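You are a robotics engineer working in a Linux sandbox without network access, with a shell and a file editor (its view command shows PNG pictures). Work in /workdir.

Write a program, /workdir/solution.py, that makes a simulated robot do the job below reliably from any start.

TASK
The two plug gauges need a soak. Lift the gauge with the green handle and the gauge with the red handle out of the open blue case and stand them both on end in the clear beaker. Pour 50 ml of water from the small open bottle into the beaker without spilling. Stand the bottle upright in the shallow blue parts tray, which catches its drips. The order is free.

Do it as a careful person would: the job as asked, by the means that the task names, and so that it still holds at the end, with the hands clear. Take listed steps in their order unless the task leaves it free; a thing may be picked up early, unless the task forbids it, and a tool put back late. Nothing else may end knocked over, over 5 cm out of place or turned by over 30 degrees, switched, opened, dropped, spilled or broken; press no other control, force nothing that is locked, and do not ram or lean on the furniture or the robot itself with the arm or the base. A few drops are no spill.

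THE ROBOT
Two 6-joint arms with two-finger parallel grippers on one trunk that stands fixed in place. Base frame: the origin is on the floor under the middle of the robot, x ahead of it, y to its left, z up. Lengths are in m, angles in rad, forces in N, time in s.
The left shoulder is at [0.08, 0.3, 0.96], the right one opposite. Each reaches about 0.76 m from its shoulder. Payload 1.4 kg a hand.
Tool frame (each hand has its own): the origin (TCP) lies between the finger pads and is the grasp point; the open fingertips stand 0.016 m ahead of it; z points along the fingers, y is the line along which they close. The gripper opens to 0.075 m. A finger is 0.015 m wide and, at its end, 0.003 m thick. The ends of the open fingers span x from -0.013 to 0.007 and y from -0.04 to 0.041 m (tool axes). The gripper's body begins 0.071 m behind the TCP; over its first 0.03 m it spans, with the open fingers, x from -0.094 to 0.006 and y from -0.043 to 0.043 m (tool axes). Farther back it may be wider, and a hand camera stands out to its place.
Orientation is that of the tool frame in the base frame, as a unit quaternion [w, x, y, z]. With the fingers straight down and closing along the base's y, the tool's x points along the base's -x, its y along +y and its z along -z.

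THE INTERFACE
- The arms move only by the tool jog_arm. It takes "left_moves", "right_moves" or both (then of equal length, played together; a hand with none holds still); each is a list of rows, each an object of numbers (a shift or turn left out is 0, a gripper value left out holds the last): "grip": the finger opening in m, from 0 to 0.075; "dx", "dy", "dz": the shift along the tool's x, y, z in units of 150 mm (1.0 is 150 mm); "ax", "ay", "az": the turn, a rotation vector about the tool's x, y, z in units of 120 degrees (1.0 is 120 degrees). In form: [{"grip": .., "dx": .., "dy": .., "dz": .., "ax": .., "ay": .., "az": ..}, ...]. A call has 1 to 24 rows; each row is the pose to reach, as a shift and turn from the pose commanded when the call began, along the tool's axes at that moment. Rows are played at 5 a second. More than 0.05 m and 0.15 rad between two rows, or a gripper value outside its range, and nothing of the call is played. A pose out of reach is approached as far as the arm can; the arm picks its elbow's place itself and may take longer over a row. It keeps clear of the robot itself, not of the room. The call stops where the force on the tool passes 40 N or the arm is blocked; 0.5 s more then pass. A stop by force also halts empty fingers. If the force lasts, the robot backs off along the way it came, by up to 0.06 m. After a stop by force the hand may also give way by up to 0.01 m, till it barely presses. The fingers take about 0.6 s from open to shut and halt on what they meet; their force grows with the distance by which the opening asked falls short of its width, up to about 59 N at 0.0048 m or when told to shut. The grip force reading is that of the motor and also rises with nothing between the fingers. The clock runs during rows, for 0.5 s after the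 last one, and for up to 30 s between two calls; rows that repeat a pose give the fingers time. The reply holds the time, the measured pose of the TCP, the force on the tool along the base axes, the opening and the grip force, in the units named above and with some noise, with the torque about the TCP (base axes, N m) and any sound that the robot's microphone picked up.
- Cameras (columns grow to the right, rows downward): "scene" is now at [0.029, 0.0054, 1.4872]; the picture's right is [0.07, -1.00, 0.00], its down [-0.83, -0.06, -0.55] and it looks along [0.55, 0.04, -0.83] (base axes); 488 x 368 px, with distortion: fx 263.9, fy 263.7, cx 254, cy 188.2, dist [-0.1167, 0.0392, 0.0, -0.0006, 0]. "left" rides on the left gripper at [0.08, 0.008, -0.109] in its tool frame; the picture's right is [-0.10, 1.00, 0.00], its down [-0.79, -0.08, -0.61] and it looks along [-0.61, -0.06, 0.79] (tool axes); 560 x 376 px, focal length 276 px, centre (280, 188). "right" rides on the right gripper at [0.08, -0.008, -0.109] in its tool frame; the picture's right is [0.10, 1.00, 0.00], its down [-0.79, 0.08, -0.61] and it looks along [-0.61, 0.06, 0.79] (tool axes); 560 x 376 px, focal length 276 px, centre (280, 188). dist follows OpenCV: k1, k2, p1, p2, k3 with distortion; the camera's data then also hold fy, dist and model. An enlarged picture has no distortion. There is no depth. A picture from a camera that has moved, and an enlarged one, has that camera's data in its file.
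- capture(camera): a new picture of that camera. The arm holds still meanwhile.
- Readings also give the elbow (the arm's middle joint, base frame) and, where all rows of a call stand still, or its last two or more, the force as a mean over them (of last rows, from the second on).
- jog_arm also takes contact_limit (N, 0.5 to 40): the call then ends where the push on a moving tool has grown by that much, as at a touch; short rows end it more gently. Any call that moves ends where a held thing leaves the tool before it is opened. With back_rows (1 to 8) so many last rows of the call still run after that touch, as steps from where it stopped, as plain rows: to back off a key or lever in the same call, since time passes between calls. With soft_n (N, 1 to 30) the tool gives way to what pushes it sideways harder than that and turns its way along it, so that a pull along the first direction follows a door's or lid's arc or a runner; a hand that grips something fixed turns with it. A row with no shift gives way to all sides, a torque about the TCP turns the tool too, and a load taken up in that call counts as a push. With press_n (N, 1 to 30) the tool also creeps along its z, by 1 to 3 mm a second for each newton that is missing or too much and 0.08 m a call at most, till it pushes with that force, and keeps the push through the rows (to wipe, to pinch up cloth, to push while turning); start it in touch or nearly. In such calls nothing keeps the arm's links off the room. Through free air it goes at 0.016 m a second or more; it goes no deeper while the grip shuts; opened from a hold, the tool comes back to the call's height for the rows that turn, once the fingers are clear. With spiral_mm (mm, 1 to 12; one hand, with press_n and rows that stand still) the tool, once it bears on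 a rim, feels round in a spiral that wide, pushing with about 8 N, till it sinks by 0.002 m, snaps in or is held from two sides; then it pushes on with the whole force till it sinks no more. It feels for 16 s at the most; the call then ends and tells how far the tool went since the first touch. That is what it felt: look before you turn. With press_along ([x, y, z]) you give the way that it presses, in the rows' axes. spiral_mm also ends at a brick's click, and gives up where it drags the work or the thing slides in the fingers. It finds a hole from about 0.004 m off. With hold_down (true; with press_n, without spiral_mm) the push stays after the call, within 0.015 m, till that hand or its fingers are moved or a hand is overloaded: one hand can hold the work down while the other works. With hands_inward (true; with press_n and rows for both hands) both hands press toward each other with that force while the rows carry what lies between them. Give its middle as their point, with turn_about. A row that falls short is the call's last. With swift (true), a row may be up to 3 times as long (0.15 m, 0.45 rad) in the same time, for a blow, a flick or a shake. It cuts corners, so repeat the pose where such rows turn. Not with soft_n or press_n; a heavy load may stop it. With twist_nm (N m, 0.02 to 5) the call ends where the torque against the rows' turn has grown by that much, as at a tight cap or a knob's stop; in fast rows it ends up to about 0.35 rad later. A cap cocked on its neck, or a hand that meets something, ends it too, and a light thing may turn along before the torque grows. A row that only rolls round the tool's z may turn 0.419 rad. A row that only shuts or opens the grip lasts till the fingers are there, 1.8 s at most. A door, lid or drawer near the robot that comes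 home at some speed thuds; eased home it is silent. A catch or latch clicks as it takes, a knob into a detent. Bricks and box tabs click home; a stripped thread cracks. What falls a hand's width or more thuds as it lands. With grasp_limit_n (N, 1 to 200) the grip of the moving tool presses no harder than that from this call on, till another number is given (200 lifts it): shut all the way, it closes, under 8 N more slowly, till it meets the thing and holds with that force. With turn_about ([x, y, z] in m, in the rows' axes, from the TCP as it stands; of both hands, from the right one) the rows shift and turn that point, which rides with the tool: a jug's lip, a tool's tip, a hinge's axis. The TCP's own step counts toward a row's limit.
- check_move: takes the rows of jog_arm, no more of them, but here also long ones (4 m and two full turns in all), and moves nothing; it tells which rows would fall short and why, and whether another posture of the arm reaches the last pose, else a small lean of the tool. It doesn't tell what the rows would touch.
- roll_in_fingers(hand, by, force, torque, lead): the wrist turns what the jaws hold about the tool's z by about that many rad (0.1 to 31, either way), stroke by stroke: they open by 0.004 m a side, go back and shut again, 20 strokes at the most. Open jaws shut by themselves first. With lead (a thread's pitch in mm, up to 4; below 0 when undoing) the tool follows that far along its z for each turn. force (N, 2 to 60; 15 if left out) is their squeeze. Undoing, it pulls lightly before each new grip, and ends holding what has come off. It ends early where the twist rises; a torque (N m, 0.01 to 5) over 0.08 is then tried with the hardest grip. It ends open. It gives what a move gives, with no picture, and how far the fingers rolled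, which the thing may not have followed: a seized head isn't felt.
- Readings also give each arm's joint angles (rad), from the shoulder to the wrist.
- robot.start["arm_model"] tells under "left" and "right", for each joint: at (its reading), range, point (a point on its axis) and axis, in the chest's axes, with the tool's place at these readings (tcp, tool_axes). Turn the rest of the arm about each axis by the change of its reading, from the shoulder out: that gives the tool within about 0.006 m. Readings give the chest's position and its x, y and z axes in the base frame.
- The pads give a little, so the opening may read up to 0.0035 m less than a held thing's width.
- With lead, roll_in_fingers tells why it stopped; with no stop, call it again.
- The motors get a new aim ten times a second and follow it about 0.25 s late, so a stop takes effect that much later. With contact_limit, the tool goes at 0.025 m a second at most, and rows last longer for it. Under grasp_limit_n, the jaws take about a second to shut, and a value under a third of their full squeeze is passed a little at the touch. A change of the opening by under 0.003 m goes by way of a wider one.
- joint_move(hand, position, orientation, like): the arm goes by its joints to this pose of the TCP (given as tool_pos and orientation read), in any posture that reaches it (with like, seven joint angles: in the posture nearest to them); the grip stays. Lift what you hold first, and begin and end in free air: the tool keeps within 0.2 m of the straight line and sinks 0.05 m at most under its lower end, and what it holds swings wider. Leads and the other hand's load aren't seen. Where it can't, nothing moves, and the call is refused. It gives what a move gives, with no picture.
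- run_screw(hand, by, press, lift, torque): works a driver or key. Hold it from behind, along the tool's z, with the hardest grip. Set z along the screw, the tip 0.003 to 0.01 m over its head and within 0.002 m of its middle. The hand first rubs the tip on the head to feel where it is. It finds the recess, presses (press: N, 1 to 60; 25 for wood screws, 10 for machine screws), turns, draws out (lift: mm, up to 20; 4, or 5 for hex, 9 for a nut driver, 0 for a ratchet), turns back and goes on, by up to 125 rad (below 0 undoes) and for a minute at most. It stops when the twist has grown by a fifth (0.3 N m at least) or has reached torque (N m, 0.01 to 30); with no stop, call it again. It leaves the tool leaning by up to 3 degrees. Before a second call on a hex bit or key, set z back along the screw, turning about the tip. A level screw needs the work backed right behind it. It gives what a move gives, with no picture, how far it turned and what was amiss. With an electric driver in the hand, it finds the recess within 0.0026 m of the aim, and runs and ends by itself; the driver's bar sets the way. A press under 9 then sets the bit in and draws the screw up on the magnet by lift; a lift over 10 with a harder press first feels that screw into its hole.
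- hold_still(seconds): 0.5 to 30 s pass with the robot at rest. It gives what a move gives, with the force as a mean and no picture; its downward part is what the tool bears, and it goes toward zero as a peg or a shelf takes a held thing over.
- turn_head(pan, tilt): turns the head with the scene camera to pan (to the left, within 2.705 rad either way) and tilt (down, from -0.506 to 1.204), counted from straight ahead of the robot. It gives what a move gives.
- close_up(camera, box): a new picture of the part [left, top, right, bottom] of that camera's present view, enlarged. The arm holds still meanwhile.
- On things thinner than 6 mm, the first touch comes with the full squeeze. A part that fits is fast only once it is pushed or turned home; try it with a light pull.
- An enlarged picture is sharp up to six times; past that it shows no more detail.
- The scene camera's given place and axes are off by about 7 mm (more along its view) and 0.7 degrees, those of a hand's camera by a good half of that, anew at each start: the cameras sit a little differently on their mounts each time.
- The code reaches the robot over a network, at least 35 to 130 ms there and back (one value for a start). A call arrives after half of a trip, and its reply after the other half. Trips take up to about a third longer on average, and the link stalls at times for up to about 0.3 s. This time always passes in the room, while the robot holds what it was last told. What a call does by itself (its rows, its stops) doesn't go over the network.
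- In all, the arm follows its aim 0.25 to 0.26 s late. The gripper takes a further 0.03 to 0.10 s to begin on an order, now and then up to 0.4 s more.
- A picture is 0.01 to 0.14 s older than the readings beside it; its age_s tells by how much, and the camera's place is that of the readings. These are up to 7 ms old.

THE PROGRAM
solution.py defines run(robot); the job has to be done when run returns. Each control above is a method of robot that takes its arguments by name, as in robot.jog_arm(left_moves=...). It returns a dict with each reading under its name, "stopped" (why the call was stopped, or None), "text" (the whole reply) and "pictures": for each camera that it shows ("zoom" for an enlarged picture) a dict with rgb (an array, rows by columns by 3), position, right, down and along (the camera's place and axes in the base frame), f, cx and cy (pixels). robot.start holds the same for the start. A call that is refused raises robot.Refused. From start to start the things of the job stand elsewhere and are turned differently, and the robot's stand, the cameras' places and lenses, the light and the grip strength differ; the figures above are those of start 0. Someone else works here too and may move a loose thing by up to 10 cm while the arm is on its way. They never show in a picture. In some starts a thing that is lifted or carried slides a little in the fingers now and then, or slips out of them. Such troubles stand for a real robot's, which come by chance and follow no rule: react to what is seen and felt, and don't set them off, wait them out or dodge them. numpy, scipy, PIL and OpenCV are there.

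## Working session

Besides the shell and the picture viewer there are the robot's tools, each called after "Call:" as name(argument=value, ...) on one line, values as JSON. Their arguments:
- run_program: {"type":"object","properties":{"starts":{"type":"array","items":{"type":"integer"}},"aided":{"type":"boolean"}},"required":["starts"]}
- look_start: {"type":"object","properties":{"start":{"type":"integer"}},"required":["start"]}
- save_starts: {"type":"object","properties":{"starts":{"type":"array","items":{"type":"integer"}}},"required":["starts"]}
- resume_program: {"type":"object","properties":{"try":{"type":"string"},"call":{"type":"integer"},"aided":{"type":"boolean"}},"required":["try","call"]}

Start 0 reads:
t: 0.0
left_tool_pos: [0.3074, 0.3001, 0.8857]
left_orientation: [0.003, 0.005, 1.0, 0.003]
left_force: [-0.9, -1.3, 0.3]
left_moment: [-0.01, -0.01, -0.02]
left_finger_gap: 0.0752
left_grip_force: 0.1
left_joint angles: [0.005, 0.136, 0.0, 2.061, 0.935, 1.576, -0.005]
left_elbow: [0.1146, 0.2992, 1.2228]
right_tool_pos: [0.3073, -0.2985, 0.8849]
right_orientation: [0.004, -0.004, 1.0, 0.003]
right_force: [0.6, -0.3, -0.5]
right_moment: [0.03, 0.03, -0.03]
right_finger_gap: 0.0749
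right_grip_force: 0.0
right_joint angles: [0.003, 0.138, 0.0, 2.065, 0.932, 1.566, -0.005]
right_elbow: [0.1144, -0.2997, 1.2212]
chest position: [0.0001, 0.0002, 0.9602]
chest axes: [[1.0, 0.0, 0.0], [0.0, 1.0, 0.0], [0.0, 0.0, 1.0]]
head pan, tilt: [0.072, 0.983]
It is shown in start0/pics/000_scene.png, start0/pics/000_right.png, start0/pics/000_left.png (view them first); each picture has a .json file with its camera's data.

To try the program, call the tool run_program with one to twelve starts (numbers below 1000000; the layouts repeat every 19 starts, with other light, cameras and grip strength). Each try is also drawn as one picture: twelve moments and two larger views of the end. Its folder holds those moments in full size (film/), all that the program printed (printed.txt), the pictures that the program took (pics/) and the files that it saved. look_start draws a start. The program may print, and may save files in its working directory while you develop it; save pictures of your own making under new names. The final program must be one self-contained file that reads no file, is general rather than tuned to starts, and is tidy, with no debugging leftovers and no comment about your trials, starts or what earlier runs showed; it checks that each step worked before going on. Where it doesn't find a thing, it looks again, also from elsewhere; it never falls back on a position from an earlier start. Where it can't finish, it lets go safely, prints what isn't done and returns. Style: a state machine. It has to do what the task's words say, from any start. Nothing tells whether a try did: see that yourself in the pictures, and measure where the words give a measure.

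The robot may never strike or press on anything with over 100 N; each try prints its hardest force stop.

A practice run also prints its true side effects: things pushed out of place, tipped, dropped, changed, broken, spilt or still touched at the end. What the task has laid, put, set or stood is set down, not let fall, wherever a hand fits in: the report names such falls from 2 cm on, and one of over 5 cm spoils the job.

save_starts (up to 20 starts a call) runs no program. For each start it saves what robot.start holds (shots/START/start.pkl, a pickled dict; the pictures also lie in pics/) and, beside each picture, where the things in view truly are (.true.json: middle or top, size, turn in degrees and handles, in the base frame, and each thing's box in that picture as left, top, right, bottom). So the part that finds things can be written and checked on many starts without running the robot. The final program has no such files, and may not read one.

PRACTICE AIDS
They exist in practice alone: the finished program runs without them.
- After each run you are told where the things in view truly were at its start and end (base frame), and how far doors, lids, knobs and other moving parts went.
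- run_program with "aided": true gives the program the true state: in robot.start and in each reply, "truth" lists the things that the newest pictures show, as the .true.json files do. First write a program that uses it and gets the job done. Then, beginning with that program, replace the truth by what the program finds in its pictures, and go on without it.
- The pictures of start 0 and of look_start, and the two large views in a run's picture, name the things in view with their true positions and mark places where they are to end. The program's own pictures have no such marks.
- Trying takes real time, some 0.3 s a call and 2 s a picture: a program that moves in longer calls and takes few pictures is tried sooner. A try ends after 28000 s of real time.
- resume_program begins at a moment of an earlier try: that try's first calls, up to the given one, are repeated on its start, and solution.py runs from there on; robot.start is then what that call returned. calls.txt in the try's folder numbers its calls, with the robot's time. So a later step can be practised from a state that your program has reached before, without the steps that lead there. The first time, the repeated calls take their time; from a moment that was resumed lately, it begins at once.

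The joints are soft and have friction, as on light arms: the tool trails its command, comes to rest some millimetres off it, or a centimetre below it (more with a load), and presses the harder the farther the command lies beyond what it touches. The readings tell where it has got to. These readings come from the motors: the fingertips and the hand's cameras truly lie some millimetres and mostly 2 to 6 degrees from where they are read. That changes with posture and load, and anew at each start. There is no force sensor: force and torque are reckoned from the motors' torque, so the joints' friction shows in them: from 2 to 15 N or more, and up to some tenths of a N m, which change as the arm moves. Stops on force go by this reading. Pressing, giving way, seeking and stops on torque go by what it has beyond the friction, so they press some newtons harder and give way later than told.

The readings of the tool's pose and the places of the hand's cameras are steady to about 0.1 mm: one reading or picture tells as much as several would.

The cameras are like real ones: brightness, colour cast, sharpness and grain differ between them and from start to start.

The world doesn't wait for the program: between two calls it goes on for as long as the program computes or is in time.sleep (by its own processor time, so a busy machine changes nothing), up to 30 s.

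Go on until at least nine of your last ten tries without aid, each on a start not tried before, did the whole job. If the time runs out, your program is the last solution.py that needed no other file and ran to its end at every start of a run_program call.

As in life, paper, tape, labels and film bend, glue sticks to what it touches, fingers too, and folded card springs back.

```bash
cd /workdir; ls -laR . | head -50; cat start0/pics/*.json; nproc; free -g; python3 -c "import cv2, numpy, scipy; print(cv2.__version__, numpy.__version__, scipy.__version__)"; pip list 2>/dev/null
```

```text
.:
total 16
drwxr-xr-x  4 agent agent 4096 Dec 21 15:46 .
drwxr-xr-x 22 root  root  4096 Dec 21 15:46 ..
drwxr-xr-x  2 agent agent 4096 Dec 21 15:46 pics
drwxr-xr-x  3 agent agent 4096 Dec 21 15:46 start0

./pics:
total 8
drwxr-xr-x 2 agent agent 4096 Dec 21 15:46 .
drwxr-xr-x 4 agent agent 4096 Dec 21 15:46 ..

./start0:
total 12
drwxr-xr-x 3 agent agent 4096 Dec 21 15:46 .
drwxr-xr-x 4 agent agent 4096 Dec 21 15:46 ..
drwxr-xr-x 2 agent agent 4096 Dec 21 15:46 pics

./start0/pics:
total 752
drwxr-xr-x 2 agent agent   4096 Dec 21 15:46 .
drwxr-xr-x 3 agent agent   4096 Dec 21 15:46 ..
-rw-r--r-- 1 agent agent    198 Jan  1  1970 000_left.json
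-rw-r--r-- 1 agent agent 243183 Jan  1  1970 000_left.png
-rw-r--r-- 1 agent agent    199 Jan  1  1970 000_right.json
-rw-r--r-- 1 agent agent 239172 Jan  1  1970 000_right.png
-rw-r--r-- 1 agent agent    267 Jan  1  1970 000_scene.json
-rw-r--r-- 1 agent agent 262064 Jan  1  1970 000_scene.png
{"position": [0.2266, 0.3085, 0.9951], "right": [0.1084, 0.994, 0.0064], "down": [0.7817, -0.0892, 0.6173], "along": [0.6142, -0.0619, -0.7867], "f": 276.2, "cx": 280.0, "cy": 188.0, "age_s": 0.049}{"position": [0.2269, -0.3074, 0.9944], "right": [-0.1061, 0.9943, 0.0046], "down": [0.7824, 0.0807, 0.6175], "along": [0.6136, 0.0692, -0.7866], "f": 276.2, "cx": 280.0, "cy": 188.0, "age_s": 0.034}{"position": [0.029, 0.0054, 1.4872], "right": [0.0722, -0.9974, 0.0], "down": [-0.83, -0.0601, -0.5545], "along": [0.553, 0.04, -0.8322], "f": 263.9, "cx": 254.0, "cy": 188.2, "fy": 263.7, "dist": [-0.1167, 0.0392, 0.0, -0.0006, 0], "model": "radial", "age_s": 0.05}2
               total        used        free      shared  buff/cache   available
Mem:               3           0           3           0           0           3
Swap:              0           0           0
4.12.0 2.3.5 1.16.1
```

View /workdir/start0/pics/000_scene.png

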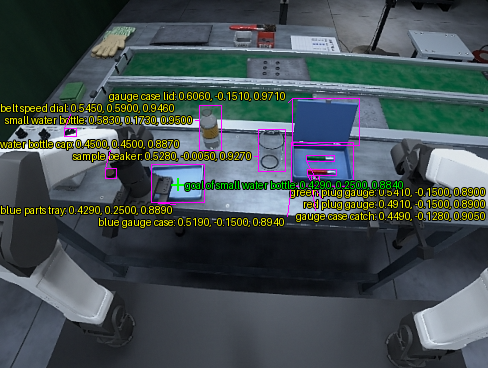

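View /workdir/start0/pics/000_right.png

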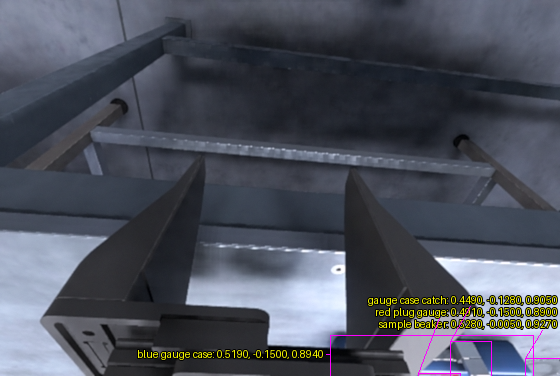

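View /workdir/start0/pics/000_left.png

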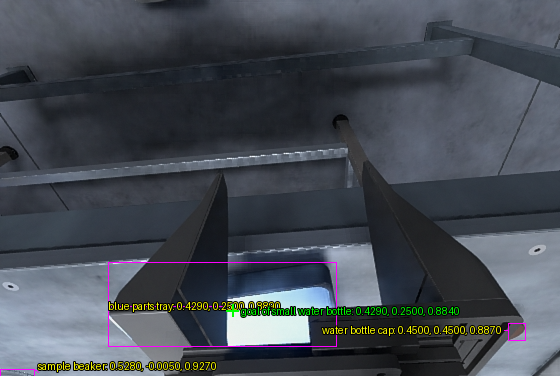

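Call:
save_starts(starts=[0,1,2,3,4,5,6,7,8,9,10,11,12,13,14,15,16,17,18])

```text
shots/0: start.pkl, pics/000_scene.true.json, pics/000_right.true.json, pics/000_left.true.json
shots/1: start.pkl, pics/000_scene.true.json, pics/000_right.true.json, pics/000_left.true.json
shots/2: start.pkl, pics/000_scene.true.json, pics/000_right.true.json, pics/000_left.true.json
shots/3: start.pkl, pics/000_scene.true.json, pics/000_right.true.json, pics/000_left.true.json
shots/4: start.pkl, pics/000_scene.true.json, pics/000_right.true.json, pics/000_left.true.json
shots/5: start.pkl, pics/000_scene.true.json, pics/000_right.true.json, pics/000_left.true.json
shots/6: start.pkl, pics/000_scene.true.json, pics/000_right.true.json, pics/000_left.true.json
shots/7: start.pkl, pics/000_scene.true.json, pics/000_right.true.json, pics/000_left.true.json
shots/8: start.pkl, pics/000_scene.true.json, pics/000_right.true.json, pics/000_left.true.json
shots/9: start.pkl, pics/000_scene.true.json, pics/000_right.true.json, pics/000_left.true.json
shots/10: start.pkl, pics/000_scene.true.json, pics/000_right.true.json, pics/000_left.true.json
shots/11: start.pkl, pics/000_scene.true.json, pics/000_right.true.json, pics/000_left.true.json
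shots/12: start.pkl, pics/000_scene.true.json, pics/000_right.true.json, pics/000_left.true.json
shots/13: start.pkl, pics/000_scene.true.json, pics/000_right.true.json, pics/000_left.true.json
shots/14: start.pkl, pics/000_scene.true.json, pics/000_right.true.json, pics/000_left.true.json
shots/15: start.pkl, pics/000_scene.true.json, pics/000_right.true.json, pics/000_left.true.json
shots/16: start.pkl, pics/000_scene.true.json, pics/000_right.true.json, pics/000_left.true.json
shots/17: start.pkl, pics/000_scene.true.json, pics/000_right.true.json, pics/000_left.true.json
shots/18: start.pkl, pics/000_scene.true.json, pics/000_right.true.json, pics/000_left.true.json
```

```bash
cd /workdir; cat shots/0/pics/000_scene.true.json; echo; python3 -c "
import pickle, pprint
s=pickle.load(open('shots/0/start.pkl','rb'))
for k,v in s.items():
    if k=='pictures':
        for c,p in v.items(): print(c,{a:(b if a!='rgb' else b.shape) for a,b in p.items()})
    else: print(k,':'); pprint.pprint(v,width=200)
"; ls shots/0/pics
```

```text
{"time_s": 0.0, "things": [{"name": "green plug gauge", "centre": [0.541, -0.15, 0.89], "size": [0.013, 0.08, 0.015], "yaw": 180.0, "tilt": 30, "foot_top_z": [0.881, 0.9], "box": [306, 155, 334, 161]}, {"name": "sample beaker", "centre": [0.528, -0.005, 0.927], "size": [0.075, 0.071, 0.095], "yaw": 151.0, "tilt": 0, "foot_top_z": [0.88, 0.975], "box": [258, 129, 285, 171]}, {"name": "red plug gauge", "centre": [0.491, -0.15, 0.89], "size": [0.013, 0.08, 0.015], "yaw": 180.0, "tilt": 30, "foot_top_z": [0.881, 0.9], "box": [307, 169, 336, 175]}, {"name": "small water bottle", "centre": [0.583, 0.173, 0.95], "size": [0.049, 0.049, 0.14], "yaw": 91.0, "tilt": 0, "foot_top_z": [0.88, 1.02], "box": [199, 105, 221, 150]}, {"name": "parts tray", "top":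 [0.429, 0.25, 0.884], "size": [0.142, 0.102], "yaw": 97.0}, {"name": "blue parts tray", "centre": [0.429, 0.25, 0.889], "size": [0.15, 0.11, 0.018], "yaw": 97.0, "tilt": 0, "foot_top_z": [0.88, 0.898], "box": [151, 164, 204, 202]}, {"name": "water bottle cap", "centre": [0.45, 0.45, 0.887], "size": [0.029, 0.029, 0.014], "yaw": -180.0, "tilt": 0, "foot_top_z": [0.88, 0.894], "box": [105, 168, 116, 178]}, {"name": "gauge case catch", "centre": [0.449, -0.128, 0.905], "handles": [[0.45, -0.128, 0.923]], "moves": "slides", "axis": [0.0, 1.0, 0.0], "now": 0.022, "shut_open": [0.0, 0.022], "box": [311, 175, 319, 185]}, {"name": "blue gauge case", "centre": [0.519, -0.15, 0.894], "size": [0.13, 0.164, 0.028], "yaw": -180.0, "tilt": 0, "foot_top_z": [0.88, 0.908], "box": [291, 142, 353, 186]}, {"name": "gauge case lid", "centre": [0.606, -0.151, 0.971], "handles": [[0.627, -0.162, 0.994]], "moves": "turns", "axis": [0.0, 1.0, 0.0], "pivot": [0.584, -0.15, 0.908], "now": 105.0, "shut_open": [0.0, 105.0], "box": [292, 98, 359, 145]}, {"name": "belt speed dial", "centre": [0.545, 0.59, 0.946], "handles": [[0.545, 0.59, 0.949]], "moves": "turns", "axis": [0.0, 0.0, -1.0], "pivot": [0.545, 0.59, 0.93], "now": 0.0, "shut_open": [-90.0, 90.0], "box": [64, 128, 76, 136]}]}
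stopped :
None
text :
('t: 0.0\n'
 'left_tool_pos: [0.3074, 0.3001, 0.8857]\n'
 'left_orientation: [0.003, 0.005, 1.0, 0.003]\n'
 'left_force: [-0.9, -1.3, 0.3]\n'
 'left_moment: [-0.01, -0.01, -0.02]\n'
 'left_finger_gap: 0.0752\n'
 'left_grip_force: 0.1\n'
 'left_joint angles: [0.005, 0.136, 0.0, 2.061, 0.935, 1.576, -0.005]\n'
 'left_elbow: [0.1146, 0.2992, 1.2228]\n'
 'right_tool_pos: [0.3073, -0.2985, 0.8849]\n'
 'right_orientation: [0.004, -0.004, 1.0, 0.003]\n'
 'right_force: [0.6, -0.3, -0.5]\n'
 'right_moment: [0.03, 0.03, -0.03]\n'
 'right_finger_gap: 0.0749\n'
 'right_grip_force: 0.0\n'
 'right_joint angles: [0.003, 0.138, 0.0, 2.065, 0.932, 1.566, -0.005]\n'
 'right_elbow: [0.1144, -0.2997, 1.2212]\n'
 'chest position: [0.0001, 0.0002, 0.9602]\n'
 'chest axes: [[1.0, 0.0, 0.0], [0.0, 1.0, 0.0], [0.0, 0.0, 1.0]]\n'
 'head pan, tilt: [0.072, 0.983]')
t :
0.0
left_tool_pos :
[0.3074, 0.3001, 0.8857]
left_orientation :
[0.003, 0.005, 1.0, 0.003]
left_force :
[-0.9, -1.3, 0.3]
left_moment :
[-0.01, -0.01, -0.02]
left_finger_gap :
0.0752
left_grip_force :
0.1
left_joint angles :
[0.005, 0.136, 0.0, 2.061, 0.935, 1.576, -0.005]
left_elbow :
[0.1146, 0.2992, 1.2228]
right_tool_pos :
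[0.3073, -0.2985, 0.8849]
right_orientation :
[0.004, -0.004, 1.0, 0.003]
right_force :
[0.6, -0.3, -0.5]
right_moment :
[0.03, 0.03, -0.03]
right_finger_gap :
0.0749
right_grip_force :
0.0
right_joint angles :
[0.003, 0.138, 0.0, 2.065, 0.932, 1.566, -0.005]
right_elbow :
[0.1144, -0.2997, 1.2212]
chest position :
[0.0001, 0.0002, 0.9602]
chest axes :
[[1.0, 0.0, 0.0], [0.0, 1.0, 0.0], [0.0, 0.0, 1.0]]
head pan, tilt :
[0.072, 0.983]
scene {'position': array([0.029 , 0.0054, 1.4872]), 'right': array([ 0.0722, -0.9974,  0.    ]), 'down': array([-0.83  , -0.0601, -0.5545]), 'along': array([ 0.553 ,  0.04  , -0.8322]), 'f': 263.9, 'cx': 254.0, 'cy': 188.2, 'fy': 263.7, 'dist': array([-0.1167,  0.0392,  0.    , -0.0006,  0.    ]), 'model': 'radial', 'age_s': 0.05, 'rgb': (368, 488, 3)}
right {'position': array([ 0.2269, -0.3074,  0.9944]), 'right': array([-0.1061,  0.9943,  0.0046]), 'down': array([0.7824, 0.0807, 0.6175]), 'along': array([ 0.6136,  0.0692, -0.7866]), 'f': 276.2, 'cx': 280.0, 'cy': 188.0, 'age_s': 0.034, 'rgb': (376, 560, 3)}
left {'position': array([0.2266, 0.3085, 0.9951]), 'right': array([0.1084, 0.994 , 0.0064]), 'down': array([ 0.7817, -0.0892,  0.6173]), 'along': array([ 0.6142, -0.0619, -0.7867]), 'f': 276.2, 'cx': 280.0, 'cy': 188.0, 'age_s': 0.049, 'rgb': (376, 560, 3)}
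arm_model :
{'left': {'at': [0.00489, 0.13631, 0.0, 2.06193, 0.93602, 1.57673, -0.00559],
          'axis': [[0.0, 0.0, -1.0], [0.0048, 1.0, 0.0], [0.0, 0.0, 0.0], [0.0048, 1.0, 0.0], [0.0048, 1.0, 0.0], [1.0, -0.0048, 0.0074], [-0.0074, -0.0059, 1.0]],
          'point': [[0.06, 0.3, -0.0409], [0.08, 0.2999, 0.0], [0.08, 0.2999, 0.0], [0.1159, 0.2997, 0.2616], [0.3494, 0.2986, 0.1663], [0.3895, 0.2984, 0.0926], [0.3502, 0.2988, 0.057]],
          'range': [[-2.58309, 3.01942], [-1.53589, 2.05949], [0.0, 0.0], [0.03491, 3.05433], [-1.53589, 1.53589], [0.03491, 3.10669], [-2.05949, 2.05949]],
          'slides': [False, False, False, False, False, False, False],
          'tcp': [0.3072, 0.3, -0.0743],
          'tool_axes': [[-0.9999, 0.0105, -0.0073], [0.0104, 0.9999, 0.006], [0.0074, 0.0059, -1.0]]},
 'right': {'at': [0.00384, 0.1384, 0.0, 2.06403, 0.93235, 1.56539, -0.00524],
           'axis': [[0.0, 0.0, 1.0], [-0.0039, 1.0, 0.0], [0.0, 0.0, 0.0], [-0.0039, 1.0, 0.0], [-0.0039, 1.0, 0.0], [-1.0, -0.0039, -0.0068], [0.0068, 0.0055, -1.0]],
           'point': [[0.06, -0.3, -0.0409], [0.08, -0.2999, 0.0], [0.08, -0.2999, 0.0], [0.1164, -0.2998, 0.2615], [0.3496, -0.2989, 0.1653], [0.3896, -0.2987, 0.0915], [0.3503, -0.2987, 0.056]],
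           'range': [[-2.58309, 3.01942], [-1.53589, 2.05949], [0.0, 0.0], [0.03491, 3.05433], [-1.53589, 1.53589], [0.03491, 3.10669], [-2.05949, 2.05949]],
           'slides': [False, False, False, False, False, False, False],
           'tcp': [0.3072, -0.2984, -0.0753],
           'tool_axes': [[-0.9999, -0.0091, -0.0068], [-0.0091, 0.9999, 0.0054], [0.0068, 0.0055, -1.0]]}}
000_left.json
000_left.png
000_left.true.json
000_right.json
000_right.png
000_right.true.json
000_scene.json
000_scene.png
000_scene.true.json
```

```bash
cd /workdir; mkdir -p tools view; cat > tools/summ.py <<'E'
import json,pickle,sys,numpy as np,cv2
ims=[]
for i in range(19):
    t=json.load(open(f'shots/{i}/pics/000_scene.true.json'))
    s=pickle.load(open(f'shots/{i}/start.pkl','rb'))
    print('==',i,s['left_tool_pos'],s['right_tool_pos'],s['chest position'],s['head pan, tilt'],s['pictures']['scene']['position'],s['pictures']['scene']['f'])
    for th in t['things']:
        if th['name'] in('parts tray','gauge case catch'):continue
        print('   ',th['name'][:18].ljust(18),th.get('centre'),th.get('size',''),th.get('yaw',''),th.get('tilt',''),th.get('foot_top_z',''),th.get('now',''))
    im=s['pictures']['scene']['rgb'][...,::-1].copy()
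    cv2.putText(im,str(i),(5,20),0,0.7,(0,255,255),2)
    ims.append(im)
ims.append(ims[0]*0)
for k in range(0,20,4):
    cv2.imwrite(f'view/m{k//4}.png',np.vstack([np.hstack([cv2.resize(a[30:270],None,fx=2,fy=2,interpolation=cv2.INTER_CUBIC) for a in ims[k+2*r:k+2*r+2]]) for r in range(2)]))
E
python3 tools/summ.py
```

```text
== 0 [0.3074, 0.3001, 0.8857] [0.3073, -0.2985, 0.8849] [0.0001, 0.0002, 0.9602] [0.072, 0.983] [0.029  0.0054 1.4872] 263.9
    green plug gauge   [0.541, -0.15, 0.89] [0.013, 0.08, 0.015] 180.0 30 [0.881, 0.9] 
    sample beaker      [0.528, -0.005, 0.927] [0.075, 0.071, 0.095] 151.0 0 [0.88, 0.975] 
    red plug gauge     [0.491, -0.15, 0.89] [0.013, 0.08, 0.015] 180.0 30 [0.881, 0.9] 
    small water bottle [0.583, 0.173, 0.95] [0.049, 0.049, 0.14] 91.0 0 [0.88, 1.02] 
    blue parts tray    [0.429, 0.25, 0.889] [0.15, 0.11, 0.018] 97.0 0 [0.88, 0.898] 
    water bottle cap   [0.45, 0.45, 0.887] [0.029, 0.029, 0.014] -180.0 0 [0.88, 0.894] 
    blue gauge case    [0.519, -0.15, 0.894] [0.13, 0.164, 0.028] -180.0 0 [0.88, 0.908] 
    gauge case lid     [0.606, -0.151, 0.971]     105.0
    belt speed dial    [0.545, 0.59, 0.946]     0.0
== 1 [0.3055, 0.2996, 0.8851] [0.3032, -0.3023, 0.8844] [-0.0002, -0.0, 0.9598] [0.239, 1.002] [0.0258 0.0175 1.4858] 270.5
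    green plug gauge   [0.541, -0.15, 0.89] [0.013, 0.08, 0.015] 180.0 30 [0.881, 0.9] 
    sample beaker      [0.46, 0.067, 0.927] [0.075, 0.071, 0.095] -81.0 0 [0.88, 0.975] 
    red plug gauge     [0.491, -0.15, 0.89] [0.013, 0.08, 0.015] 180.0 30 [0.881, 0.9] 
    small water bottle [0.579, 0.091, 0.95] [0.049, 0.049, 0.14] -14.0 0 [0.88, 1.02] 
    blue parts tray    [0.43, 0.208, 0.889] [0.15, 0.11, 0.018] 173.0 0 [0.88, 0.898] 
    water bottle cap   [0.45, 0.45, 0.887] [0.029, 0.029, 0.014] -180.0 0 [0.88, 0.894] 
    blue gauge case    [0.519, -0.15, 0.894] [0.13, 0.164, 0.028] -180.0 0 [0.88, 0.908] 
    gauge case lid     [0.606, -0.151, 0.971]     105.0
    belt speed dial    [0.545, 0.59, 0.946]     0.0
== 2 [0.3082, 0.3005, 0.8848] [0.3063, -0.2995, 0.8844] [0.0002, 0.0001, 0.9599] [-0.028, 0.738] [ 0.0434 -0.0025  1.5074] 241.6
    green plug gauge   [0.541, -0.15, 0.89] [0.013, 0.08, 0.015] 180.0 30 [0.881, 0.9] 
    sample beaker      [0.474, 0.017, 0.927] [0.075, 0.071, 0.095] 145.0 0 [0.88, 0.975] 
    red plug gauge     [0.491, -0.15, 0.89] [0.013, 0.08, 0.015] 180.0 30 [0.881, 0.9] 
    small water bottle [0.596, 0.241, 0.95] [0.049, 0.049, 0.14] -150.0 0 [0.88, 1.02] 
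    blue parts tray    [0.436, 0.249, 0.889] [0.15, 0.11, 0.018] 21.0 0 [0.88, 0.898] 
    water bottle cap   [0.45, 0.45, 0.887] [0.029, 0.029, 0.014] -180.0 0 [0.88, 0.894] 
    blue gauge case    [0.519, -0.15, 0.894] [0.13, 0.164, 0.028] -180.0 0 [0.88, 0.908] 
    gauge case lid     [0.606, -0.151, 0.971]     105.0
    belt speed dial    [0.545, 0.59, 0.946]     0.0
== 3 [0.3061, 0.3014, 1.033] [0.2376, -0.4615, 1.0342] [0.0, -0.0, 0.9598] [0.098, 0.815] [0.0391 0.0083 1.5007] 257.9
    green plug gauge   [0.491, -0.1, 0.89] [0.013, 0.08, 0.015] 180.0 30 [0.881, 0.9] 
    sample beaker      [0.418, 0.053, 0.927] [0.075, 0.071, 0.095] 96.0 0 [0.88, 0.975] 
    red plug gauge     [0.441, -0.1, 0.89] [0.013, 0.08, 0.015] 180.0 30 [0.881, 0.9] 
    small water bottle [0.49, 0.295, 0.95] [0.049, 0.049, 0.14] 18.0 0 [0.88, 1.02] 
    blue parts tray    [0.38, 0.24, 0.889] [0.15, 0.11, 0.018] -90.0 0 [0.88, 0.898] 
    water bottle cap   [0.4, 0.5, 0.887] [0.029, 0.029, 0.014] -180.0 0 [0.88, 0.894] 
== 4 [0.3057, 0.2999, 0.8848] [0.3064, -0.3005, 0.8845] [-0.0001, -0.0001, 0.9599] [0.244, 0.723] [0.0414 0.0219 1.5088] 220.7
    green plug gauge   [0.591, -0.2, 0.89] [0.013, 0.08, 0.015] 180.0 30 [0.881, 0.9] 
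    sample beaker      [0.61, 0.029, 0.927] [0.075, 0.071, 0.095] -43.0 0 [0.88, 0.975] 
    red plug gauge     [0.541, -0.2, 0.89] [0.013, 0.08, 0.015] 180.0 30 [0.881, 0.9] 
    small water bottle [0.615, 0.133, 0.95] [0.049, 0.049, 0.14] -118.0 0 [0.88, 1.02] 
    blue parts tray    [0.461, 0.14, 0.889] [0.15, 0.11, 0.018] 84.0 0 [0.88, 0.898] 
    blue gauge case    [0.569, -0.2, 0.894] [0.13, 0.164, 0.028] -180.0 0 [0.88, 0.908] 
    belt emergency sto [0.505, 0.54, 0.961]     0.0
    gauge case lid     [0.656, -0.201, 0.971]     105.0
    belt speed dial    [0.595, 0.54, 0.946]     0.0
    right lane switch  [0.595, 0.635, 0.943]     0.0
== 5 [0.306, 0.2989, 0.8854] [0.3077, -0.2992, 0.8847] [0.0001, 0.0001, 0.9601] [0.178, 0.764] [0.0407 0.0156 1.5051] 259.8
    green plug gauge   [0.541, -0.1, 0.89] [0.013, 0.08, 0.015] 180.0 30 [0.881, 0.9] 
    sample beaker      [0.44, 0.096, 0.927] [0.075, 0.071, 0.095] 95.0 0 [0.88, 0.975] 
    red plug gauge     [0.491, -0.1, 0.89] [0.013, 0.08, 0.015] 180.0 30 [0.881, 0.9] 
    small water bottle [0.547, 0.407, 0.95] [0.049, 0.049, 0.14] 143.0 0 [0.88, 1.02] 
    blue parts tray    [0.42, 0.238, 0.889] [0.15, 0.11, 0.018] 0.0 0 [0.88, 0.898] 
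    water bottle cap   [0.45, 0.5, 0.887] [0.029, 0.029, 0.014] -180.0 0 [0.88, 0.894] 
    blue gauge case    [0.519, -0.1, 0.894] [0.13, 0.164, 0.028] -180.0 0 [0.88, 0.908] 
    gauge case lid     [0.606, -0.101, 0.971]     105.0
    belt emergency sto [0.455, 0.64, 0.961]     0.0
    belt speed dial    [0.545, 0.64, 0.946]     0.0
== 6 [0.3057, 0.2979, 0.8844] [0.3061, -0.2991, 0.8846] [-0.0002, 0.0002, 0.9599] [0.106, 0.817] [0.0389 0.0091 1.5006] 210.5
    green plug gauge   [0.541, -0.15, 0.89] [0.013, 0.08, 0.015] 180.0 30 [0.881, 0.9] 
    sample beaker      [0.464, -0.003, 0.927] [0.075, 0.071, 0.095] 51.0 0 [0.88, 0.975] 
    red plug gauge     [0.491, -0.15, 0.89] [0.013, 0.08, 0.015] 180.0 30 [0.881, 0.9] 
    small water bottle [0.566, 0.224, 0.95] [0.049, 0.049, 0.14] -175.0 0 [0.88, 1.02] 
    blue parts tray    [0.423, 0.177, 0.889] [0.15, 0.11, 0.018] 171.0 0 [0.88, 0.898] 
    blue gauge case    [0.519, -0.15, 0.894] [0.13, 0.164, 0.028] -180.0 0 [0.88, 0.908] 
    belt emergency sto [0.455, 0.59, 0.961]     0.0
    gauge case lid     [0.606, -0.151, 0.971]     105.0
    belt speed dial    [0.545, 0.59, 0.946]     0.0
== 7 [0.3064, 0.3004, 0.8851] [0.3067, -0.2996, 0.8845] [0.0, -0.0002, 0.96] [0.166, 0.897] [0.0337 0.0133 1.4938] 284.8
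    green plug gauge   [0.541, -0.15, 0.89] [0.013, 0.08, 0.015] 180.0 30 [0.881, 0.9] 
    sample beaker      [0.514, 0.028, 0.927] [0.075, 0.071, 0.095] -173.0 0 [0.88, 0.975] 
    red plug gauge     [0.491, -0.15, 0.89] [0.013, 0.08, 0.015] 180.0 30 [0.881, 0.9] 
    small water bottle [0.608, 0.267, 0.95] [0.049, 0.049, 0.14] -166.0 0 [0.88, 1.02] 
    blue parts tray    [0.435, 0.218, 0.889] [0.15, 0.11, 0.018] 84.0 0 [0.88, 0.898] 
    water bottle cap   [0.45, 0.45, 0.887] [0.029, 0.029, 0.014] -180.0 0 [0.88, 0.894] 
    blue gauge case    [0.519, -0.15, 0.894] [0.13, 0.164, 0.028] -180.0 0 [0.88, 0.908] 
    gauge case lid     [0.606, -0.151, 0.971]     105.0
    belt speed dial    [0.545, 0.59, 0.946]     0.0
== 8 [0.3083, 0.298, 0.885] [0.3059, -0.3022, 0.8841] [0.0, 0.0, 0.96] [0.41, 0.887] [0.0286 0.0325 1.4947] 217.3
    green plug gauge   [0.541, -0.1, 0.89] [0.013, 0.08, 0.015] 180.0 30 [0.881, 0.9] 
    sample beaker      [0.43, 0.063, 0.927] [0.075, 0.071, 0.095] 146.0 0 [0.88, 0.975] 
    red plug gauge     [0.491, -0.1, 0.89] [0.013, 0.08, 0.015] 180.0 30 [0.881, 0.9] 
    small water bottle [0.537, 0.193, 0.95] [0.049, 0.049, 0.14] 160.0 0 [0.88, 1.02] 
    blue parts tray    [0.43, 0.24, 0.889] [0.15, 0.11, 0.018] -90.0 0 [0.88, 0.898] 
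    water bottle cap   [0.45, 0.5, 0.887] [0.029, 0.029, 0.014] -180.0 0 [0.88, 0.894] 
    blue gauge case    [0.519, -0.1, 0.894] [0.13, 0.164, 0.028] -180.0 0 [0.88, 0.908] 
    gauge case lid     [0.606, -0.101, 0.971]     105.0
    belt speed dial    [0.545, 0.64, 0.946]     0.0
== 9 [0.3069, 0.3001, 1.0329] [0.2373, -0.4633, 1.0347] [-0.0001, 0.0001, 0.96] [0.326, 0.92] [0.0291 0.0255 1.492 ] 222.6
    green plug gauge   [0.491, -0.1, 0.89] [0.013, 0.08, 0.015] 180.0 30 [0.881, 0.9] 
    sample beaker      [0.414, 0.074, 0.927] [0.075, 0.071, 0.095] 8.0 0 [0.88, 0.975] 
    red plug gauge     [0.441, -0.1, 0.89] [0.013, 0.08, 0.015] 180.0 30 [0.881, 0.9] 
    small water bottle [0.438, 0.376, 0.95] [0.049, 0.049, 0.14] 61.0 0 [0.88, 1.02] 
    blue parts tray    [0.393, 0.206, 0.889] [0.15, 0.11, 0.018] -180.0 0 [0.88, 0.898] 
    water bottle cap   [0.4, 0.5, 0.887] [0.029, 0.029, 0.014] -180.0 0 [0.88, 0.894] 
== 10 [0.3089, 0.2999, 0.8859] [0.308, -0.3002, 0.8846] [-0.0001, 0.0001, 0.96] [0.386, 0.731] [0.0372 0.0338 1.508 ] 247.4
    green plug gauge   [0.591, -0.1, 0.89] [0.013, 0.08, 0.015] 180.0 30 [0.881, 0.9] 
    sample beaker      [0.574, 0.095, 0.927] [0.075, 0.071, 0.095] -62.0 0 [0.88, 0.975] 
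    red plug gauge     [0.541, -0.1, 0.89] [0.013, 0.08, 0.015] 180.0 30 [0.881, 0.9] 
    small water bottle [0.575, 0.377, 0.95] [0.049, 0.049, 0.14] 160.0 0 [0.88, 1.02] 
    blue parts tray    [0.465, 0.241, 0.889] [0.15, 0.11, 0.018] 176.0 0 [0.88, 0.898] 
    water bottle cap   [0.5, 0.5, 0.887] [0.029, 0.029, 0.014] -180.0 0 [0.88, 0.894] 
    blue gauge case    [0.569, -0.1, 0.894] [0.13, 0.164, 0.028] -180.0 0 [0.88, 0.908] 
    belt emergency sto [0.505, 0.64, 0.961]     0.0
    gauge case lid     [0.656, -0.101, 0.971]     105.0
    belt speed dial    [0.595, 0.64, 0.946]     0.0
== 11 [0.3014, 0.2988, 0.8877] [0.3072, -0.3, 0.8847] [-0.0001, 0.0002, 0.9602] [0.155, 0.829] [0.0377 0.0131 1.4995] 264.2
    green plug gauge   [0.541, -0.15, 0.89] [0.013, 0.08, 0.015] 180.0 30 [0.881, 0.9] 
    sample beaker      [0.531, -0.01, 0.927] [0.075, 0.071, 0.095] -76.0 0 [0.88, 0.975] 
    red plug gauge     [0.491, -0.15, 0.89] [0.013, 0.08, 0.015] 180.0 30 [0.881, 0.9] 
    small water bottle [0.599, 0.299, 0.95] [0.049, 0.049, 0.14] -119.0 0 [0.88, 1.02] 
    blue parts tray    [0.428, 0.204, 0.889] [0.15, 0.11, 0.018] -114.0 0 [0.88, 0.898] 
    water bottle cap   [0.45, 0.45, 0.887] [0.029, 0.029, 0.014] -180.0 0 [0.88, 0.894] 
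    blue gauge case    [0.519, -0.15, 0.894] [0.13, 0.164, 0.028] -180.0 0 [0.88, 0.908] 
    belt emergency sto [0.455, 0.59, 0.961]     0.0
    gauge case lid     [0.606, -0.151, 0.971]     105.0
    belt speed dial    [0.545, 0.59, 0.946]     0.0
== 12 [0.307, 0.2998, 0.8854] [0.3032, -0.3026, 0.885] [0.0, 0.0001, 0.96] [-0.026, 0.836] [ 0.0383 -0.0023  1.4988] 278.4
    green plug gauge   [0.541, -0.15, 0.89] [0.013, 0.08, 0.015] 180.0 30 [0.881, 0.9] 
    sample beaker      [0.475, 0.012, 0.927] [0.075, 0.071, 0.095] 147.0 0 [0.88, 0.975] 
    red plug gauge     [0.491, -0.15, 0.89] [0.013, 0.08, 0.015] 180.0 30 [0.881, 0.9] 
    small water bottle [0.56, 0.301, 0.95] [0.049, 0.049, 0.14] 90.0 0 [0.88, 1.02] 
    blue parts tray    [0.439, 0.235, 0.889] [0.15, 0.11, 0.018] -78.0 0 [0.88, 0.898] 
    water bottle cap   [0.45, 0.45, 0.887] [0.029, 0.029, 0.014] -180.0 0 [0.88, 0.894] 
    blue gauge case    [0.519, -0.15, 0.894] [0.13, 0.164, 0.028] -180.0 0 [0.88, 0.908] 
    gauge case lid     [0.606, -0.151, 0.971]     105.0
    belt speed dial    [0.545, 0.59, 0.946]     0.0
== 13 [0.3032, 0.2975, 0.891] [0.3065, -0.3002, 0.8846] [0.0, 0.0001, 0.96] [-0.005, 1.0] [ 2.810e-02 -4.000e-04  1.486e+00] 248.2
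    green plug gauge   [0.541, -0.1, 0.89] [0.013, 0.08, 0.015] 180.0 30 [0.881, 0.9] 
    sample beaker      [0.601, 0.108, 0.927] [0.075, 0.071, 0.095] -99.0 0 [0.88, 0.975] 
    red plug gauge     [0.491, -0.1, 0.89] [0.013, 0.08, 0.015] 180.0 30 [0.881, 0.9] 
    small water bottle [0.605, 0.271, 0.95] [0.049, 0.049, 0.14] -53.0 0 [0.88, 1.02] 
    blue parts tray    [0.458, 0.126, 0.889] [0.15, 0.11, 0.018] -163.0 0 [0.88, 0.898] 
    water bottle cap   [0.45, 0.5, 0.887] [0.029, 0.029, 0.014] -180.0 0 [0.88, 0.894] 
    blue gauge case    [0.519, -0.1, 0.894] [0.13, 0.164, 0.028] -180.0 0 [0.88, 0.908] 
    gauge case lid     [0.606, -0.101, 0.971]     105.0
    belt emergency sto [0.455, 0.64, 0.961]     0.0
    belt speed dial    [0.545, 0.64, 0.946]     0.0
== 14 [0.3056, 0.2998, 1.0328] [0.2368, -0.4626, 1.0344] [-0.0001, 0.0002, 0.9601] [0.274, 0.935] [0.0294 0.0212 1.4908] 244.4
    green plug gauge   [0.491, -0.2, 0.89] [0.013, 0.08, 0.015] 180.0 30 [0.881, 0.9] 
    sample beaker      [0.515, 0.001, 0.927] [0.075, 0.071, 0.095] 42.0 0 [0.88, 0.975] 
    red plug gauge     [0.441, -0.2, 0.89] [0.013, 0.08, 0.015] 180.0 30 [0.881, 0.9] 
    small water bottle [0.488, 0.279, 0.95] [0.049, 0.049, 0.14] -155.0 0 [0.88, 1.02] 
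    blue parts tray    [0.373, 0.2, 0.889] [0.15, 0.11, 0.018] -91.0 0 [0.88, 0.898] 
    water bottle cap   [0.4, 0.4, 0.887] [0.029, 0.029, 0.014] -180.0 0 [0.88, 0.894] 
    belt emergency sto [0.405, 0.54, 0.961]     0.0
    belt speed dial    [0.495, 0.54, 0.946]     0.0
    blue gauge case    [0.469, -0.2, 0.894] [0.13, 0.164, 0.028] -180.0 0 [0.88, 0.908] 
    gauge case lid     [0.556, -0.201, 0.971]     105.0
== 15 [0.3033, 0.2979, 1.0321] [0.2379, -0.4609, 1.0335] [0.0, -0.0001, 0.96] [-0.014, 0.78] [ 4.1400e-02 -1.2000e-03  1.5038e+00] 222.7
    green plug gauge   [0.491, -0.2, 0.89] [0.013, 0.08, 0.015] 180.0 30 [0.881, 0.9] 
    sample beaker      [0.531, 0.013, 0.927] [0.075, 0.071, 0.095] 104.0 0 [0.88, 0.975] 
    red plug gauge     [0.441, -0.2, 0.89] [0.013, 0.08, 0.015] 180.0 30 [0.881, 0.9] 
    small water bottle [0.493, 0.139, 0.95] [0.049, 0.049, 0.14] 125.0 0 [0.88, 1.02] 
    blue parts tray    [0.39, 0.275, 0.889] [0.15, 0.11, 0.018] 3.0 0 [0.88, 0.898] 
    water bottle cap   [0.4, 0.4, 0.887] [0.029, 0.029, 0.014] -180.0 0 [0.88, 0.894] 
    belt emergency sto [0.405, 0.54, 0.961]     0.0
    belt speed dial    [0.495, 0.54, 0.946]     0.0
    blue gauge case    [0.469, -0.2, 0.894] [0.13, 0.164, 0.028] -180.0 0 [0.88, 0.908] 
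    gauge case lid     [0.556, -0.201, 0.971]     105.0
== 16 [0.3067, 0.2981, 0.8852] [0.3032, -0.3002, 0.8845] [0.0001, -0.0001, 0.9599] [0.091, 0.913] [0.0335 0.0072 1.4927] 221.1
    green plug gauge   [0.541, -0.2, 0.89] [0.013, 0.08, 0.015] 180.0 30 [0.881, 0.9] 
    sample beaker      [0.554, -0.009, 0.927] [0.075, 0.071, 0.095] -134.0 0 [0.88, 0.975] 
    red plug gauge     [0.491, -0.2, 0.89] [0.013, 0.08, 0.015] 180.0 30 [0.881, 0.9] 
    small water bottle [0.569, 0.278, 0.95] [0.049, 0.049, 0.14] -98.0 0 [0.88, 1.02] 
    blue gauge case    [0.519, -0.2, 0.894] [0.13, 0.164, 0.028] -180.0 0 [0.88, 0.908] 
    blue parts tray    [0.529, 0.147, 0.889] [0.15, 0.11, 0.018] -11.0 0 [0.88, 0.898] 
    gauge case lid     [0.606, -0.201, 0.971]     105.0
    right lane switch  [0.545, 0.635, 0.943]     0.0
== 17 [0.3067, 0.3001, 0.885] [0.3065, -0.2982, 0.8846] [0.0001, -0.0, 0.96] [0.351, 0.976] [0.0251 0.026  1.4877] 253.1
    green plug gauge   [0.541, -0.15, 0.89] [0.013, 0.08, 0.015] 180.0 30 [0.881, 0.9] 
    sample beaker      [0.552, 0.027, 0.927] [0.075, 0.071, 0.095] 94.0 0 [0.88, 0.975] 
    red plug gauge     [0.491, -0.15, 0.89] [0.013, 0.08, 0.015] 180.0 30 [0.881, 0.9] 
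    small water bottle [0.468, 0.308, 0.95] [0.049, 0.049, 0.14] 7.0 0 [0.88, 1.02] 
    blue parts tray    [0.429, 0.16, 0.889] [0.15, 0.11, 0.018] 163.0 0 [0.88, 0.898] 
    water bottle cap   [0.45, 0.45, 0.887] [0.029, 0.029, 0.014] -180.0 0 [0.88, 0.894] 
    blue gauge case    [0.519, -0.15, 0.894] [0.13, 0.164, 0.028] -180.0 0 [0.88, 0.908] 
    gauge case lid     [0.606, -0.151, 0.971]     105.0
    belt speed dial    [0.545, 0.59, 0.946]     0.0
== 18 [0.3067, 0.3005, 0.8854] [0.3033, -0.2999, 0.8843] [-0.0001, -0.0001, 0.9602] [0.024, 0.991] [0.0287 0.0018 1.4865] 217.6
    green plug gauge   [0.541, -0.15, 0.89] [0.013, 0.08, 0.015] 180.0 30 [0.881, 0.9] 
    sample beaker      [0.552, 0.065, 0.927] [0.075, 0.071, 0.095] -107.0 0 [0.88, 0.975] 
    red plug gauge     [0.491, -0.15, 0.89] [0.013, 0.08, 0.015] 180.0 30 [0.881, 0.9] 
    small water bottle [0.575, 0.16, 0.95] [0.049, 0.049, 0.14] -31.0 0 [0.88, 1.02] 
    blue parts tray    [0.431, 0.211, 0.889] [0.15, 0.11, 0.018] -108.0 0 [0.88, 0.898] 
    water bottle cap   [0.45, 0.45, 0.887] [0.029, 0.029, 0.014] -180.0 0 [0.88, 0.894] 
    blue gauge case    [0.519, -0.15, 0.894] [0.13, 0.164, 0.028] -180.0 0 [0.88, 0.908] 
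    gauge case lid     [0.606, -0.151, 0.971]     105.0
    belt speed dial    [0.545, 0.59, 0.946]     0.0
```

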